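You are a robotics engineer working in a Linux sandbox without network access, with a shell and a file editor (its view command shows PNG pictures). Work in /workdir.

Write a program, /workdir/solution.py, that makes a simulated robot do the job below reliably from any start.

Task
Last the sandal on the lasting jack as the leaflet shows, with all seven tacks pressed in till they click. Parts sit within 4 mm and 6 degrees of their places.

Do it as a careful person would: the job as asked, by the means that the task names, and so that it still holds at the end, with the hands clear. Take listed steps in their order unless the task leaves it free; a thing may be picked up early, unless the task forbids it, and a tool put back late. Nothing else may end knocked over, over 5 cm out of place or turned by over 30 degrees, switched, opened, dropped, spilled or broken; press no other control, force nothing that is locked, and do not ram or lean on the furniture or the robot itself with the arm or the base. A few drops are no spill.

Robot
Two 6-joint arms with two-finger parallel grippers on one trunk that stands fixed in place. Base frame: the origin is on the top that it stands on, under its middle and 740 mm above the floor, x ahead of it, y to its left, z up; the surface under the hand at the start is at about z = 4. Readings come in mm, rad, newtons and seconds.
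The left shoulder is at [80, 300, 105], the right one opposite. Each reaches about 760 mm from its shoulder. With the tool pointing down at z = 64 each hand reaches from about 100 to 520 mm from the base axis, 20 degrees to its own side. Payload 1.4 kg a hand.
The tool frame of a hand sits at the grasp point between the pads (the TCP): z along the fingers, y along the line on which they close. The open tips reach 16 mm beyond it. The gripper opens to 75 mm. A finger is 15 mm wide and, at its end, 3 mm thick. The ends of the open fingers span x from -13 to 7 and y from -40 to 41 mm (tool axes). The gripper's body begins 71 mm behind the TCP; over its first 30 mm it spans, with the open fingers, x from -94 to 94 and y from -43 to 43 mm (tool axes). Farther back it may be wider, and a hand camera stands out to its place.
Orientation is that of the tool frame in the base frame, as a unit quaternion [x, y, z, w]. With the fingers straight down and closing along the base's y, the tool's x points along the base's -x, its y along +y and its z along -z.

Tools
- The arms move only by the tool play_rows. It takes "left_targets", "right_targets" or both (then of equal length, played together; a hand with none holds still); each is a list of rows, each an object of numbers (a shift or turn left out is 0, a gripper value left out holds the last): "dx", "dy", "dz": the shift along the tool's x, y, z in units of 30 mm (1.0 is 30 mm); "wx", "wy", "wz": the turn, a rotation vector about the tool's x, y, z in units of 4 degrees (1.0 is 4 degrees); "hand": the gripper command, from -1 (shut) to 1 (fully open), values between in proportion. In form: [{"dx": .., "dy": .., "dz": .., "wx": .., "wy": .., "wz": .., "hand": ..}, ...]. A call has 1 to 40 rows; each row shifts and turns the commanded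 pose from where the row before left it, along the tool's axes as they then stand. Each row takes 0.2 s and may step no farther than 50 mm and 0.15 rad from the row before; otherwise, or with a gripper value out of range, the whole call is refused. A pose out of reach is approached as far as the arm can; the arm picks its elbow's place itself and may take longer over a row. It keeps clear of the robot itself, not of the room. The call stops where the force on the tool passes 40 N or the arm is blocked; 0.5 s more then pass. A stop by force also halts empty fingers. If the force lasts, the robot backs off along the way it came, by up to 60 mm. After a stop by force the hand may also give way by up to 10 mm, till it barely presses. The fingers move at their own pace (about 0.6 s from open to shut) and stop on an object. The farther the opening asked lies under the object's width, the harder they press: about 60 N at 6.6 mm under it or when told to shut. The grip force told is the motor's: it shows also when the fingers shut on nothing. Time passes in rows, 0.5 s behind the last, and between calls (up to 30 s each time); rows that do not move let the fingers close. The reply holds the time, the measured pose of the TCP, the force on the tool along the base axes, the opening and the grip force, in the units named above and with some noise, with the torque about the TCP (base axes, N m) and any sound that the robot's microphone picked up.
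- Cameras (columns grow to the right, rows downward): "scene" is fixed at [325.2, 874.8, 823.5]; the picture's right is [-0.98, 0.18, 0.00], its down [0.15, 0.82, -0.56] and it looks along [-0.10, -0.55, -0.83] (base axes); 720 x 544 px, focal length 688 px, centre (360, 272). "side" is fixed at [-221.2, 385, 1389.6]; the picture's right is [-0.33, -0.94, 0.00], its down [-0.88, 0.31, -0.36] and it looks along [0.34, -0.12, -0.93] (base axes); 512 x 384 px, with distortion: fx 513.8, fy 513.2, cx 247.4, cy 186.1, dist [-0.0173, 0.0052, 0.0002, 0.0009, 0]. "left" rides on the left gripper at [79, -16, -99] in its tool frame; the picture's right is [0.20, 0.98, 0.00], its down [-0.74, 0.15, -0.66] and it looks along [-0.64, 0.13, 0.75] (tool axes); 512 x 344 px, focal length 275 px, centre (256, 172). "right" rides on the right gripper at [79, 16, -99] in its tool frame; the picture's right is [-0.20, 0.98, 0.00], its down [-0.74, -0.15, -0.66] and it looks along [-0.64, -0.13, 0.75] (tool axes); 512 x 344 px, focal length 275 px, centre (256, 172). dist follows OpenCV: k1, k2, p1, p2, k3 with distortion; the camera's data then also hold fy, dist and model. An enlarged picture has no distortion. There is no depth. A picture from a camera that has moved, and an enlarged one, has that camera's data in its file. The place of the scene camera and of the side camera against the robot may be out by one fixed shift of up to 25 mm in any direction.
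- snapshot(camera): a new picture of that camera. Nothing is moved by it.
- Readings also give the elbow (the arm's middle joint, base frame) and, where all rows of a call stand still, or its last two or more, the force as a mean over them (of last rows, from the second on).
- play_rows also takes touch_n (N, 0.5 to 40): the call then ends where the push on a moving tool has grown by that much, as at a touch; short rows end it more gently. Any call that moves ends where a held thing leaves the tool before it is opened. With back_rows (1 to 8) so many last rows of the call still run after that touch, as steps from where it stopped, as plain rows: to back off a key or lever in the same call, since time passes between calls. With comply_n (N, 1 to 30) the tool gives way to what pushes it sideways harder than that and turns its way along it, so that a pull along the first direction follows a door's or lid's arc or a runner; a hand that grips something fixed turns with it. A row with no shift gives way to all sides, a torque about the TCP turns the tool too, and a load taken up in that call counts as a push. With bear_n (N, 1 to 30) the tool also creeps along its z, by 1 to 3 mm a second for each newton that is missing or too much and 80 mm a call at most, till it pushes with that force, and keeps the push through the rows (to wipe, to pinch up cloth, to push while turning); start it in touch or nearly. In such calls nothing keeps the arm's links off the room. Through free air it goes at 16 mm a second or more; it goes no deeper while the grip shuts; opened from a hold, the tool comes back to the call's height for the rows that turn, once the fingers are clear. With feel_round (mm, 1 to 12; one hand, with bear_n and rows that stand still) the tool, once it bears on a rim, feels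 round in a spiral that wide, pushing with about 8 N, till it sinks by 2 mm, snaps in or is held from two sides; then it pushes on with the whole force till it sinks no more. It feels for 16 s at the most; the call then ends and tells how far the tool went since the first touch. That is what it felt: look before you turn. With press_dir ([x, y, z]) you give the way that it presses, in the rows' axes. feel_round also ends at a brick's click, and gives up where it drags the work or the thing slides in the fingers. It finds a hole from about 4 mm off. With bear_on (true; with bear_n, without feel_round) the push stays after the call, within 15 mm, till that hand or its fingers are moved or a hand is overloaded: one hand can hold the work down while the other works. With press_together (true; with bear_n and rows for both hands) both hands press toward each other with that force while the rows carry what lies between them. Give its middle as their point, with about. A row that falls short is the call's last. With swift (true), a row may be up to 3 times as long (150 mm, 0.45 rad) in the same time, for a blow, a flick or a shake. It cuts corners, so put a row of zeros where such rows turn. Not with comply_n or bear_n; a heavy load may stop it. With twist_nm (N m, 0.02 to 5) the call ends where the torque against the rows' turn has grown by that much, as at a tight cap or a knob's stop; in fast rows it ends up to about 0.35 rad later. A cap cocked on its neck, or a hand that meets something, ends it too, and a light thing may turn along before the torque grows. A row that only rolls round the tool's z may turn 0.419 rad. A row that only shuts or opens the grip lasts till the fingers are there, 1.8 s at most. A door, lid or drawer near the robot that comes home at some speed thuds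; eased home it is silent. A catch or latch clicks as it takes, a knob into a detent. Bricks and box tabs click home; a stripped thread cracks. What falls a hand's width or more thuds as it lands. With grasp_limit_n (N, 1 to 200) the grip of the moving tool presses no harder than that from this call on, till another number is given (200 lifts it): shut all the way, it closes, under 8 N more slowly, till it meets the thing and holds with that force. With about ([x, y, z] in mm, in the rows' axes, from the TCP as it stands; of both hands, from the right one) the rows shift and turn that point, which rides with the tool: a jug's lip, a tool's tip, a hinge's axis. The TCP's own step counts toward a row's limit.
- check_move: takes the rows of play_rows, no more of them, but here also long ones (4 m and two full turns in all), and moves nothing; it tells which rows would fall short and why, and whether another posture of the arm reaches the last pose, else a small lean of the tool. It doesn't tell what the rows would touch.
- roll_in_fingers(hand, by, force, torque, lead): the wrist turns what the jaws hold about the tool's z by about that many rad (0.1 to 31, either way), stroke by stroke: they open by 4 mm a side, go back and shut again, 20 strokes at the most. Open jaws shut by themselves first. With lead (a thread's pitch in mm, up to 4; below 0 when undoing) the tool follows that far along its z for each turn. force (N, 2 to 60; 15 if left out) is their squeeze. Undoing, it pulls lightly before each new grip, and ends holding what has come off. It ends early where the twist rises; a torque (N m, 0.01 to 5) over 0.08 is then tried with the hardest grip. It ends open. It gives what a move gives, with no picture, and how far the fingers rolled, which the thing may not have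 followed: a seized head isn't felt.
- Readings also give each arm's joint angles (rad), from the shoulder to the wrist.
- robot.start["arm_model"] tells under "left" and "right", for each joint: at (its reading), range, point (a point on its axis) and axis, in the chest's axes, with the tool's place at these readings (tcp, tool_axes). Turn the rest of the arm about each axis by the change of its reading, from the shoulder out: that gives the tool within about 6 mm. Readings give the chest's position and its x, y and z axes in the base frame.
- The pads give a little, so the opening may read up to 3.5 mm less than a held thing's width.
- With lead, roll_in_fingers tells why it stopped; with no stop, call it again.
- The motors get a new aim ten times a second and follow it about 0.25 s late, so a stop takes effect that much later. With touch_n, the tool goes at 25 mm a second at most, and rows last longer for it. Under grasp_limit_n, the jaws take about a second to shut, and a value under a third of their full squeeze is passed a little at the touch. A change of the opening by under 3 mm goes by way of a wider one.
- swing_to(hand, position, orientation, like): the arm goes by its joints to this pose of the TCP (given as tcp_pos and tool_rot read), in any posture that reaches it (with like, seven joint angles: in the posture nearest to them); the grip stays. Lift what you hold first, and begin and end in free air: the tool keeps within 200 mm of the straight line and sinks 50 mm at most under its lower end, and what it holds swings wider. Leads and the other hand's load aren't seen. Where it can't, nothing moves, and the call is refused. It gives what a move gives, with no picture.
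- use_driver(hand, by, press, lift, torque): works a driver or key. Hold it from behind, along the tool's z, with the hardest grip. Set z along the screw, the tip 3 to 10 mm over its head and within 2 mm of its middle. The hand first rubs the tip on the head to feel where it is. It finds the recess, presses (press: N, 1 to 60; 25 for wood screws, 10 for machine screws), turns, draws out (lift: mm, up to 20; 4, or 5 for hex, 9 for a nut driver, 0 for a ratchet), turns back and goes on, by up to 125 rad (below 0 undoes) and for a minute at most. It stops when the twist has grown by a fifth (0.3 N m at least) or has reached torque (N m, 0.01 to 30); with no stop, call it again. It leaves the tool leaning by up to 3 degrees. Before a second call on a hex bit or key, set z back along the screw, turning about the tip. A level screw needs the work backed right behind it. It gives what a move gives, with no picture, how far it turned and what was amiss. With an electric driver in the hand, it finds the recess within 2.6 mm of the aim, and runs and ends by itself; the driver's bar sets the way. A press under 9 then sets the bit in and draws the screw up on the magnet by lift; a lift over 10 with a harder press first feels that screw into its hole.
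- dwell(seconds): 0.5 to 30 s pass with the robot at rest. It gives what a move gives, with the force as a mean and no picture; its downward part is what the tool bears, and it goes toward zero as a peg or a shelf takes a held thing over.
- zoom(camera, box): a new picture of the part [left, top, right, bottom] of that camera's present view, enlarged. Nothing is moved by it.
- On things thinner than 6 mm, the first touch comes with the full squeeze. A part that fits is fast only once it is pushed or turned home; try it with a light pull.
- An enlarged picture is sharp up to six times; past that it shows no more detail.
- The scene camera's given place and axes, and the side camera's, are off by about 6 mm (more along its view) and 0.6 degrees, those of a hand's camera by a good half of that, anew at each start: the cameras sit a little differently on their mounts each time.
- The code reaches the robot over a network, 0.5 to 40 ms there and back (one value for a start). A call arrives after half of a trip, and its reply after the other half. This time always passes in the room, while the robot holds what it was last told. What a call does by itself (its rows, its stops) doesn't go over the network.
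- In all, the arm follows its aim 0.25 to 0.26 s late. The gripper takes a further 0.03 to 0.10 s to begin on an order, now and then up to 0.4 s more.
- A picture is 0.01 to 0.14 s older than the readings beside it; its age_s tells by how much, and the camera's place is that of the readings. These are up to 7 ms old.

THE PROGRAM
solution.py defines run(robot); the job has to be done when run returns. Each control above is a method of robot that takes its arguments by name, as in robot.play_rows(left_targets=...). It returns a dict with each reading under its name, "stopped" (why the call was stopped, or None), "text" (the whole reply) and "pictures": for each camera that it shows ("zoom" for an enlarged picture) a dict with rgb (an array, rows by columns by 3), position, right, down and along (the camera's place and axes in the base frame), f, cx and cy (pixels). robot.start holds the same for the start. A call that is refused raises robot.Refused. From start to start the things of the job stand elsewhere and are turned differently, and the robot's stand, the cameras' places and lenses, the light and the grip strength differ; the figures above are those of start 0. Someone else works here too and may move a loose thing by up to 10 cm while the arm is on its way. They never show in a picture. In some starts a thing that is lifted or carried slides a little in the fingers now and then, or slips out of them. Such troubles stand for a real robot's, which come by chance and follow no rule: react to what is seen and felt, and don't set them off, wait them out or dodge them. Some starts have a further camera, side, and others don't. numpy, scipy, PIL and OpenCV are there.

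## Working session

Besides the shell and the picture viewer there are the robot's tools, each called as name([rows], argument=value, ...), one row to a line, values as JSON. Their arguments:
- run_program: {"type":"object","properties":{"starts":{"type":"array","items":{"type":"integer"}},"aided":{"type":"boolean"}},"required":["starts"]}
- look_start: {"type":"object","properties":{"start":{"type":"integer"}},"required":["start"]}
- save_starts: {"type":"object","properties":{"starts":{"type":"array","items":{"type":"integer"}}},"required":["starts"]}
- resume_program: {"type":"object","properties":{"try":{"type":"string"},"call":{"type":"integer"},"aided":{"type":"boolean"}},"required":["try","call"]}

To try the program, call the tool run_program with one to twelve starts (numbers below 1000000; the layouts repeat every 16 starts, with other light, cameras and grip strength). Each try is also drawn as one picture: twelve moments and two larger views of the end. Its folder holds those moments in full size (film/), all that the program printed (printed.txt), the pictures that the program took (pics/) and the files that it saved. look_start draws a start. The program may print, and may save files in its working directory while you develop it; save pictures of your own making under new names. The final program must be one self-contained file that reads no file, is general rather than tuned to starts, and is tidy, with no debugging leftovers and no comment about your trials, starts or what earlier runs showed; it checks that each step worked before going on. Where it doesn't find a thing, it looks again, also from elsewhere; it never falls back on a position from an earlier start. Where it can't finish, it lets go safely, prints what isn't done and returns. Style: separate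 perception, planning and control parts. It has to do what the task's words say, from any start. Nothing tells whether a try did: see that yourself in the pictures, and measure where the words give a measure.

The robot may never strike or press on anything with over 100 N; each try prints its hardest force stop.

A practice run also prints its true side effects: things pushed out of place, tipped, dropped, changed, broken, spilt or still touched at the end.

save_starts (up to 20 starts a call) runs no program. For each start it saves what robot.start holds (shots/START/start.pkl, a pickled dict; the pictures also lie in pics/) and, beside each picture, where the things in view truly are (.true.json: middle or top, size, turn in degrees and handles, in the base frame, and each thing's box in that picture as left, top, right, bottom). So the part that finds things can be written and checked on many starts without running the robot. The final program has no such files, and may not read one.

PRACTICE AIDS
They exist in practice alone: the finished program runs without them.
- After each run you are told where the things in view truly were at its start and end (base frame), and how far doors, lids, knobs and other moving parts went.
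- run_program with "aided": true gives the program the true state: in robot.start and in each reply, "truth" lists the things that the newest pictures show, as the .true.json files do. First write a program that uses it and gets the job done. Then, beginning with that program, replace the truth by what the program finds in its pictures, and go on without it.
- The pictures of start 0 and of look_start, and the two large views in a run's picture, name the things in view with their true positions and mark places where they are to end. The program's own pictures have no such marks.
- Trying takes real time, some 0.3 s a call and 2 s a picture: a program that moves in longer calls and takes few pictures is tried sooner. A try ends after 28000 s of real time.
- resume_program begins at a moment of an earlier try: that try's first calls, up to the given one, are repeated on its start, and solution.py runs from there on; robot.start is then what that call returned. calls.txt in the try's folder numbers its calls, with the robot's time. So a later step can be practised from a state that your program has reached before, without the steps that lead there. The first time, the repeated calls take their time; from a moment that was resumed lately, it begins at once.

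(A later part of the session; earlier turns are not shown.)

run_program(starts=[136,137,138,139,140,141,142,143])

```text
start 136: the program ran to its end; ended at 1522 s after 930 calls; force stops 0; side effects: none; picture: runs/058_start136/film.png
truly, at the start (base frame, mm): flat-soled last middle [470.0, 287.0, 27.0], turned 4.0 degrees; punched insole middle [413.0, -143.0, 15.0], turned -90.0 degrees; short shank middle [444.0, -75.0, 14.0], turned 54.0 degrees; pink vamp strap middle [317.0, -123.0, 12.0], turned 158.0 degrees; glitter toe band middle [124.0, -33.0, 16.0], turned -111.0 degrees; gold heel piece middle [175.0, 88.0, 14.0], turned 71.0 degrees; lasting tack middle [377.0, 219.0, 6.0], turned -88.0 degrees; lasting tack middle [376.0, 91.0, 6.0], turned 20.0 degrees; lasting tack middle [488.0, 50.0, 6.0], turned -4.0 degrees; lasting tack middle [193.0, 16.0, 6.0], turned -10.0 degrees; lasting tack middle [76.0, 110.0, 6.0], turned 57.0 degrees; lasting tack middle [360.0, 33.0, 6.0], turned 72.0 degrees; lasting tack middle [192.0, -76.0, 6.0], turned -169.0 degrees; jewel stud middle [438.0, -394.0, 22.0], turned 0.0 degrees; bent shank middle [258.0, -372.0, 35.0], turned 0.0 degrees; tall silver strap middle [470.0, -462.0, 34.0], turned 0.0 degrees
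truly, at the end (base frame, mm): flat-soled last middle [278.0, -28.0, 103.0], turned -90.0 degrees; punched insole middle [279.0, -28.0, 137.0], turned -90.0 degrees; short shank middle [278.0, -1.0, 140.0], turned -90.0 degrees; pink vamp strap middle [279.0, -55.0, 114.0], turned -90.0 degrees; glitter toe band middle [279.0, -101.0, 122.0], turned -90.0 degrees; gold heel piece middle [279.0, 63.0, 126.0], turned -93.0 degrees; lasting tack middle [262.0, 51.0, 140.0], turned -33.0 degrees; lasting tack middle [252.0, -55.0, 139.0], turned -177.0 degrees; lasting tack middle [279.0, -126.0, 137.0], turned -165.0 degrees; lasting tack middle [294.0, 51.0, 140.0], turned 8.0 degrees; lasting tack middle [306.0, -55.0, 139.0], turned 42.0 degrees; lasting tack middle [303.0, -100.0, 139.0], turned 144.0 degrees; lasting tack middle [255.0, -100.0, 139.0], turned 123.0 degrees; tall silver strap middle [470.0, -462.0, 34.0], turned 0.0 degrees; padded heel pin middle [498.0, -546.0, 33.0], turned 0.0 degrees; jewel stud middle [438.0, -394.0, 22.0], turned 0.0 degrees

start 137: the program ran to its end; ended at 1245 s after 776 calls; force stops 0; side effects: none; picture: runs/058_start137/film.png
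truly, at the start (base frame, mm): flat-soled last middle [423.0, 227.0, 56.0], turned -90.0 degrees; punched insole middle [413.0, -43.0, 15.0], turned -90.0 degrees; short shank middle [373.0, -71.0, 1.0], turned 77.0 degrees; pink vamp strap middle [201.0, -121.0, 12.0], turned 7.0 degrees; glitter toe band middle [235.0, -21.0, 16.0], turned -65.0 degrees; gold heel piece middle [286.0, 378.0, 14.0], turned 179.0 degrees; lasting tack middle [212.0, 385.0, 6.0], turned 151.0 degrees; lasting tack middle [342.0, 404.0, 6.0], turned -155.0 degrees; lasting tack middle [182.0, 82.0, 6.0], turned -39.0 degrees; lasting tack middle [93.0, 86.0, 6.0], turned -135.0 degrees; lasting tack middle [127.0, 411.0, 6.0], turned 20.0 degrees; lasting tack middle [136.0, 154.0, 6.0], turned -107.0 degrees; jewel stud middle [438.0, -294.0, 22.0], turned 0.0 degrees; tall silver strap middle [470.0, -362.0, 34.0], turned 0.0 degrees; left footbed middle [311.0, -354.0, 33.0], turned 0.0 degrees; bent shank middle [258.0, -272.0, 35.0], turned 0.0 degrees
truly, at the end (base frame, mm): flat-soled last middle [279.0, 72.0, 103.0], turned -89.0 degrees; punched insole middle [280.0, 72.0, 137.0], turned -89.0 degrees; short shank middle [278.0, 99.0, 140.0], turned 91.0 degrees; pink vamp strap middle [280.0, 45.0, 114.0], turned -89.0 degrees; glitter toe band middle [280.0, 1.0, 122.0], turned -90.0 degrees; gold heel piece middle [278.0, 163.0, 126.0], turned -88.0 degrees; lasting tack middle [262.0, 151.0, 141.0], turned -15.0 degrees; lasting tack middle [306.0, 45.0, 139.0], turned 38.0 degrees; lasting tack middle [252.0, 45.0, 140.0], turned 8.0 degrees; lasting tack middle [256.0, 0.0, 139.0], turned 55.0 degrees; lasting tack middle [304.0, 0.0, 139.0], turned 58.0 degrees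; lasting tack middle [280.0, -26.0, 138.0], turned 56.0 degrees; lasting tack middle [294.0, 151.0, 140.0], turned -3.0 degrees; pegged heel middle [495.0, -518.0, 26.0], turned 0.0 degrees; left slotted sole middle [311.0, -465.0, 33.0], turned 0.0 degrees; tall silver strap middle [470.0, -362.0, 34.0], turned 0.0 degrees

start 138: the program ran to its end; ended at 1263 s after 847 calls; force stops 0; side effects: none; picture: runs/058_start138/film.png
truly, at the start (base frame, mm): flat-soled last middle [273.0, 297.0, 27.0], turned -165.0 degrees; punched insole middle [413.0, -143.0, 15.0], turned -90.0 degrees; short shank middle [416.0, -252.0, 18.0], turned -117.0 degrees; pink vamp strap middle [268.0, -119.0, 12.0], turned -145.0 degrees; glitter toe band middle [159.0, -196.0, 16.0], turned -24.0 degrees; gold heel piece middle [161.0, 55.0, 14.0], turned -26.0 degrees; lasting tack middle [518.0, 78.0, 6.0], turned 51.0 degrees; lasting tack middle [322.0, -81.0, 6.0], turned 128.0 degrees; lasting tack middle [246.0, 122.0, 6.0], turned -115.0 degrees; lasting tack middle [459.0, 151.0, 6.0], turned 0.0 degrees; lasting tack middle [273.0, -135.0, 6.0], turned 1.0 degrees; lasting tack middle [404.0, 69.0, 6.0], turned 139.0 degrees; lasting tack middle [290.0, -68.0, 6.0], turned -103.0 degrees; jewel stud middle [438.0, -394.0, 22.0], turned 0.0 degrees; bent shank middle [258.0, -372.0, 35.0], turned 0.0 degrees; tall silver strap middle [470.0, -462.0, 34.0], turned 0.0 degrees
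truly, at the end (base frame, mm): flat-soled last middle [278.0, -28.0, 103.0], turned -90.0 degrees; punched insole middle [278.0, -28.0, 137.0], turned -90.0 degrees; short shank middle [278.0, -2.0, 140.0], turned -90.0 degrees; pink vamp strap middle [279.0, -55.0, 114.0], turned -89.0 degrees; glitter toe band middle [278.0, -100.0, 122.0], turned -90.0 degrees; gold heel piece middle [278.0, 63.0, 126.0], turned -86.0 degrees; lasting tack middle [294.0, 51.0, 140.0], turned -13.0 degrees; lasting tack middle [254.0, -100.0, 139.0], turned 31.0 degrees; lasting tack middle [305.0, -55.0, 139.0], turned -18.0 degrees; lasting tack middle [278.0, -126.0, 137.0], turned -156.0 degrees; lasting tack middle [251.0, -55.0, 139.0], turned 33.0 degrees; lasting tack middle [262.0, 51.0, 140.0], turned 82.0 degrees; lasting tack middle [302.0, -100.0, 139.0], turned 139.0 degrees; tall silver strap middle [470.0, -462.0, 34.0], turned 0.0 degrees; padded heel pin middle [498.0, -546.0, 33.0], turned 0.0 degrees; left footbed middle [311.0, -454.0, 33.0], turned 0.0 degrees

start 139: the program ran to its end; ended at 1310 s after 895 calls; force stops 0; side effects: none; picture: runs/058_start139/film.png
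truly, at the start (base frame, mm): flat-soled last middle [372.0, 384.0, 27.0], turned 74.0 degrees; punched insole middle [415.0, -154.0, 15.0], turned -85.0 degrees; short shank middle [388.0, 162.0, 14.0], turned -33.0 degrees; pink vamp strap middle [361.0, -77.0, 18.0], turned -2.0 degrees; glitter toe band middle [123.0, -21.0, 16.0], turned -52.0 degrees; gold heel piece middle [159.0, 226.0, 14.0], turned -6.0 degrees; lasting tack middle [235.0, -77.0, 6.0], turned 22.0 degrees; lasting tack middle [311.0, -175.0, 6.0], turned -68.0 degrees; lasting tack middle [392.0, 4.0, 6.0], turned 23.0 degrees; lasting tack middle [445.0, 51.0, 6.0], turned -151.0 degrees; lasting tack middle [523.0, -10.0, 6.0], turned 175.0 degrees; lasting tack middle [511.0, 145.0, 6.0], turned -13.0 degrees; lasting tack middle [181.0, -110.0, 6.0], turned -142.0 degrees; jewel stud middle [438.0, -394.0, 22.0], turned 0.0 degrees; bent shank middle [258.0, -372.0, 35.0], turned 0.0 degrees; tall silver strap middle [470.0, -462.0, 34.0], turned 0.0 degrees
truly, at the end (base frame, mm): flat-soled last middle [279.0, -28.0, 103.0], turned -89.0 degrees; punched insole middle [279.0, -27.0, 137.0], turned -89.0 degrees; short shank middle [279.0, -1.0, 140.0], turned 91.0 degrees; pink vamp strap middle [279.0, -55.0, 114.0], turned -89.0 degrees; glitter toe band middle [279.0, -99.0, 122.0], turned -89.0 degrees; gold heel piece middle [278.0, 63.0, 126.0], turned -91.0 degrees; lasting tack middle [306.0, -55.0, 139.0], turned 167.0 degrees; lasting tack middle [303.0, -100.0, 139.0], turned 9.0 degrees; lasting tack middle [255.0, -100.0, 139.0], turned -2.0 degrees; lasting tack middle [262.0, 51.0, 140.0], turned -19.0 degrees; lasting tack middle [280.0, -126.0, 137.0],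 turned 109.0 degrees; lasting tack middle [294.0, 51.0, 140.0], turned -11.0 degrees; lasting tack middle [252.0, -55.0, 139.0], turned 173.0 degrees; tall silver strap middle [470.0, -462.0, 34.0], turned 0.0 degrees; padded heel pin middle [498.0, -546.0, 33.0], turned 0.0 degrees; jewel stud middle [438.0, -394.0, 22.0], turned 0.0 degrees

start 140: the program ran to its end; ended at 1351 s after 889 calls; force stops 0; side effects: none; picture: runs/058_start140/film.png
truly, at the start (base frame, mm): flat-soled last middle [534.0, 186.0, 29.0], turned -105.0 degrees; punched insole middle [413.0, -143.0, 15.0], turned -90.0 degrees; short shank middle [420.0, 43.0, 1.0], turned -17.0 degrees; pink vamp strap middle [167.0, -79.0, 12.0], turned -87.0 degrees; glitter toe band middle [193.0, 70.0, 16.0], turned 94.0 degrees; gold heel piece middle [314.0, 294.0, 14.0], turned -119.0 degrees; lasting tack middle [254.0, -107.0, 6.0], turned -147.0 degrees; lasting tack middle [315.0, 130.0, 6.0], turned -148.0 degrees; lasting tack middle [385.0, 184.0, 13.0], turned -143.0 degrees; lasting tack middle [500.0, 0.0, 6.0], turned 102.0 degrees; lasting tack middle [224.0, 266.0, 13.0], turned 53.0 degrees; lasting tack middle [206.0, 310.0, 6.0], turned 97.0 degrees; lasting tack middle [168.0, 211.0, 6.0], turned -11.0 degrees; jewel stud middle [438.0, -394.0, 22.0], turned 0.0 degrees; tall silver strap middle [470.0, -462.0, 34.0], turned 0.0 degrees; left footbed middle [311.0, -454.0, 33.0], turned 0.0 degrees
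truly, at the end (base frame, mm): flat-soled last middle [278.0, -28.0, 103.0], turned -90.0 degrees; punched insole middle [278.0, -28.0, 137.0], turned -90.0 degrees; short shank middle [278.0, -1.0, 140.0], turned -90.0 degrees; pink vamp strap middle [278.0, -56.0, 114.0], turned -90.0 degrees; glitter toe band middle [278.0, -100.0, 122.0], turned -89.0 degrees; gold heel piece middle [278.0, 63.0, 126.0], turned -90.0 degrees; lasting tack middle [254.0, -100.0, 139.0], turned 110.0 degrees; lasting tack middle [302.0, -100.0, 139.0], turned -8.0 degrees; lasting tack middle [278.0, -126.0, 137.0], turned 149.0 degrees; lasting tack middle [294.0, 51.0, 140.0], turned -9.0 degrees; lasting tack middle [262.0, 51.0, 140.0], turned 13.0 degrees; lasting tack middle [305.0, -55.0, 139.0], turned 106.0 degrees; lasting tack middle [251.0, -55.0, 139.0], turned 3.0 degrees; tall silver strap middle [470.0, -462.0, 34.0], turned 0.0 degrees; padded heel pin middle [498.0, -546.0, 33.0], turned 0.0 degrees; left footbed middle [311.0, -454.0, 33.0], turned 0.0 degrees

start 141: the program ran to its end; ended at 1230 s after 778 calls; force stops 0; side effects: none; picture: runs/058_start141/film.png
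truly, at the start (base frame, mm): flat-soled last middle [423.0, 227.0, 56.0], turned -90.0 degrees; punched insole middle [413.0, -43.0, 15.0], turned -90.0 degrees; short shank middle [394.0, -112.0, 18.0], turned -121.0 degrees; pink vamp strap middle [181.0, 173.0, 15.0], turned 13.0 degrees; glitter toe band middle [335.0, -28.0, 16.0], turned 9.0 degrees; gold heel piece middle [433.0, 443.0, 14.0], turned -43.0 degrees; lasting tack middle [113.0, 29.0, 6.0], turned -13.0 degrees; lasting tack middle [305.0, 397.0, 6.0], turned -24.0 degrees; lasting tack middle [112.0, 231.0, 6.0], turned 132.0 degrees; lasting tack middle [244.0, 406.0, 6.0], turned 156.0 degrees; lasting tack middle [357.0, 138.0, 6.0], turned -14.0 degrees; lasting tack middle [197.0, 407.0, 6.0], turned -54.0 degrees; jewel stud middle [438.0, -294.0, 22.0], turned 0.0 degrees; tall silver strap middle [470.0, -362.0, 34.0], turned 0.0 degrees; left footbed middle [311.0, -354.0, 33.0], turned 0.0 degrees; bent shank middle [258.0, -272.0, 35.0], turned 0.0 degrees
truly, at the end (base frame, mm): flat-soled last middle [277.0, 72.0, 103.0], turned -91.0 degrees; punched insole middle [277.0, 72.0, 137.0], turned -91.0 degrees; short shank middle [277.0, 99.0, 140.0], turned -91.0 degrees; pink vamp strap middle [277.0, 45.0, 114.0], turned -91.0 degrees; glitter toe band middle [276.0, 0.0, 122.0], turned -92.0 degrees; gold heel piece middle [278.0, 163.0, 126.0], turned -91.0 degrees; lasting tack middle [301.0, 0.0, 139.0], turned -156.0 degrees; lasting tack middle [304.0, 45.0, 140.0], turned 42.0 degrees; lasting tack middle [276.0, -26.0, 137.0], turned -15.0 degrees; lasting tack middle [250.0, 45.0, 139.0], turned -8.0 degrees; lasting tack middle [253.0, 0.0, 139.0], turned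 50.0 degrees; lasting tack middle [294.0, 151.0, 140.0], turned -11.0 degrees; lasting tack middle [262.0, 151.0, 140.0], turned 7.0 degrees; left slotted sole middle [311.0, -465.0, 33.0], turned 0.0 degrees; pegged heel middle [495.0, -518.0, 26.0], turned 0.0 degrees; tall silver strap middle [470.0, -362.0, 34.0], turned 0.0 degrees

start 142: the program ran to its end; ended at 1345 s after 874 calls; force stops 0; side effects: none; picture: runs/058_start142/film.png
truly, at the start (base frame, mm): flat-soled last middle [485.0, 58.0, 27.0], turned -85.0 degrees; punched insole middle [413.0, -143.0, 15.0], turned -90.0 degrees; short shank middle [436.0, -221.0, 18.0], turned 112.0 degrees; pink vamp strap middle [81.0, -166.0, 12.0], turned 94.0 degrees; glitter toe band middle [322.0, -133.0, 16.0], turned -51.0 degrees; gold heel piece middle [132.0, 68.0, 14.0], turned -3.0 degrees; lasting tack middle [328.0, 258.0, 6.0], turned 78.0 degrees; lasting tack middle [89.0, -48.0, 6.0], turned -45.0 degrees; lasting tack middle [137.0, 229.0, 6.0], turned 16.0 degrees; lasting tack middle [188.0, 66.0, 6.0], turned 1.0 degrees; lasting tack middle [372.0, 23.0, 6.0], turned 176.0 degrees; lasting tack middle [344.0, -60.0, 6.0], turned 146.0 degrees; lasting tack middle [149.0, -16.0, 6.0], turned -112.0 degrees; jewel stud middle [438.0, -394.0, 22.0], turned 0.0 degrees; bent shank middle [258.0, -372.0, 35.0], turned 0.0 degrees; tall silver strap middle [470.0, -462.0, 34.0], turned 0.0 degrees
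truly, at the end (base frame, mm): flat-soled last middle [277.0, -28.0, 103.0], turned -91.0 degrees; punched insole middle [278.0, -28.0, 137.0], turned -91.0 degrees; short shank middle [278.0, -1.0, 140.0], turned 89.0 degrees; pink vamp strap middle [278.0, -56.0, 114.0], turned -91.0 degrees; glitter toe band middle [277.0, -100.0, 122.0], turned -90.0 degrees; gold heel piece middle [278.0, 63.0, 126.0], turned -91.0 degrees; lasting tack middle [253.0, -100.0, 139.0], turned 46.0 degrees; lasting tack middle [262.0, 51.0, 140.0], turned 97.0 degrees; lasting tack middle [301.0, -100.0, 139.0], turned 177.0 degrees; lasting tack middle [277.0, -126.0, 137.0], turned 118.0 degrees; lasting tack middle [304.0, -55.0, 139.0], turned -14.0 degrees; lasting tack middle [250.0, -55.0, 140.0], turned -4.0 degrees; lasting tack middle [294.0, 51.0, 140.0], turned 15.0 degrees; tall silver strap middle [470.0, -462.0, 34.0], turned 0.0 degrees; padded heel pin middle [498.0, -546.0, 33.0], turned 0.0 degrees; left footbed middle [311.0, -454.0, 33.0], turned 0.0 degrees

start 143: the program ran to its end; ended at 1216 s after 839 calls; force stops 0; side effects: none; picture: runs/058_start143/film.png
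truly, at the start (base frame, mm): flat-soled last middle [509.0, 267.0, 29.0], turned -90.0 degrees; punched insole middle [410.0, -148.0, 15.0], turned -91.0 degrees; short shank middle [394.0, -156.0, 18.0], turned 171.0 degrees; pink vamp strap middle [138.0, -115.0, 12.0], turned -54.0 degrees; glitter toe band middle [424.0, -325.0, 16.0], turned -119.0 degrees; gold heel piece middle [159.0, 299.0, 14.0], turned -114.0 degrees; lasting tack middle [287.0, 129.0, 6.0], turned -139.0 degrees; lasting tack middle [281.0, -158.0, 6.0], turned 32.0 degrees; lasting tack middle [460.0, 88.0, 6.0], turned -164.0 degrees; lasting tack middle [397.0, 54.0, 6.0], turned -7.0 degrees; lasting tack middle [370.0, -10.0, 6.0], turned 81.0 degrees; lasting tack middle [465.0, 55.0, 6.0], turned 101.0 degrees; lasting tack middle [403.0, 95.0, 6.0], turned 23.0 degrees; jewel stud middle [438.0, -394.0, 22.0], turned 0.0 degrees; bent shank middle [258.0, -372.0, 35.0], turned 0.0 degrees; tall silver strap middle [470.0, -462.0, 34.0], turned 0.0 degrees
truly, at the end (base frame, mm): flat-soled last middle [277.0, -28.0, 103.0], turned -91.0 degrees; punched insole middle [278.0, -27.0, 137.0], turned -91.0 degrees; short shank middle [277.0, -1.0, 140.0], turned 88.0 degrees; pink vamp strap middle [276.0, -55.0, 114.0], turned -92.0 degrees; glitter toe band middle [276.0, -100.0, 122.0], turned -91.0 degrees; gold heel piece middle [277.0, 63.0, 126.0], turned -87.0 degrees; lasting tack middle [262.0, 51.0, 140.0], turned 102.0 degrees; lasting tack middle [250.0, -55.0, 139.0], turned 37.0 degrees; lasting tack middle [300.0, -100.0, 140.0], turned -157.0 degrees; lasting tack middle [252.0, -100.0, 139.0], turned 174.0 degrees; lasting tack middle [294.0, 51.0, 140.0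], turned 9.0 degrees; lasting tack middle [276.0, -126.0, 138.0], turned 126.0 degrees; lasting tack middle [304.0, -55.0, 139.0], turned 94.0 degrees; tall silver strap middle [470.0, -462.0, 34.0], turned 0.0 degrees; padded heel pin middle [498.0, -546.0, 33.0], turned 0.0 degrees; left footbed middle [311.0, -454.0, 33.0], turned 0.0 degrees
```

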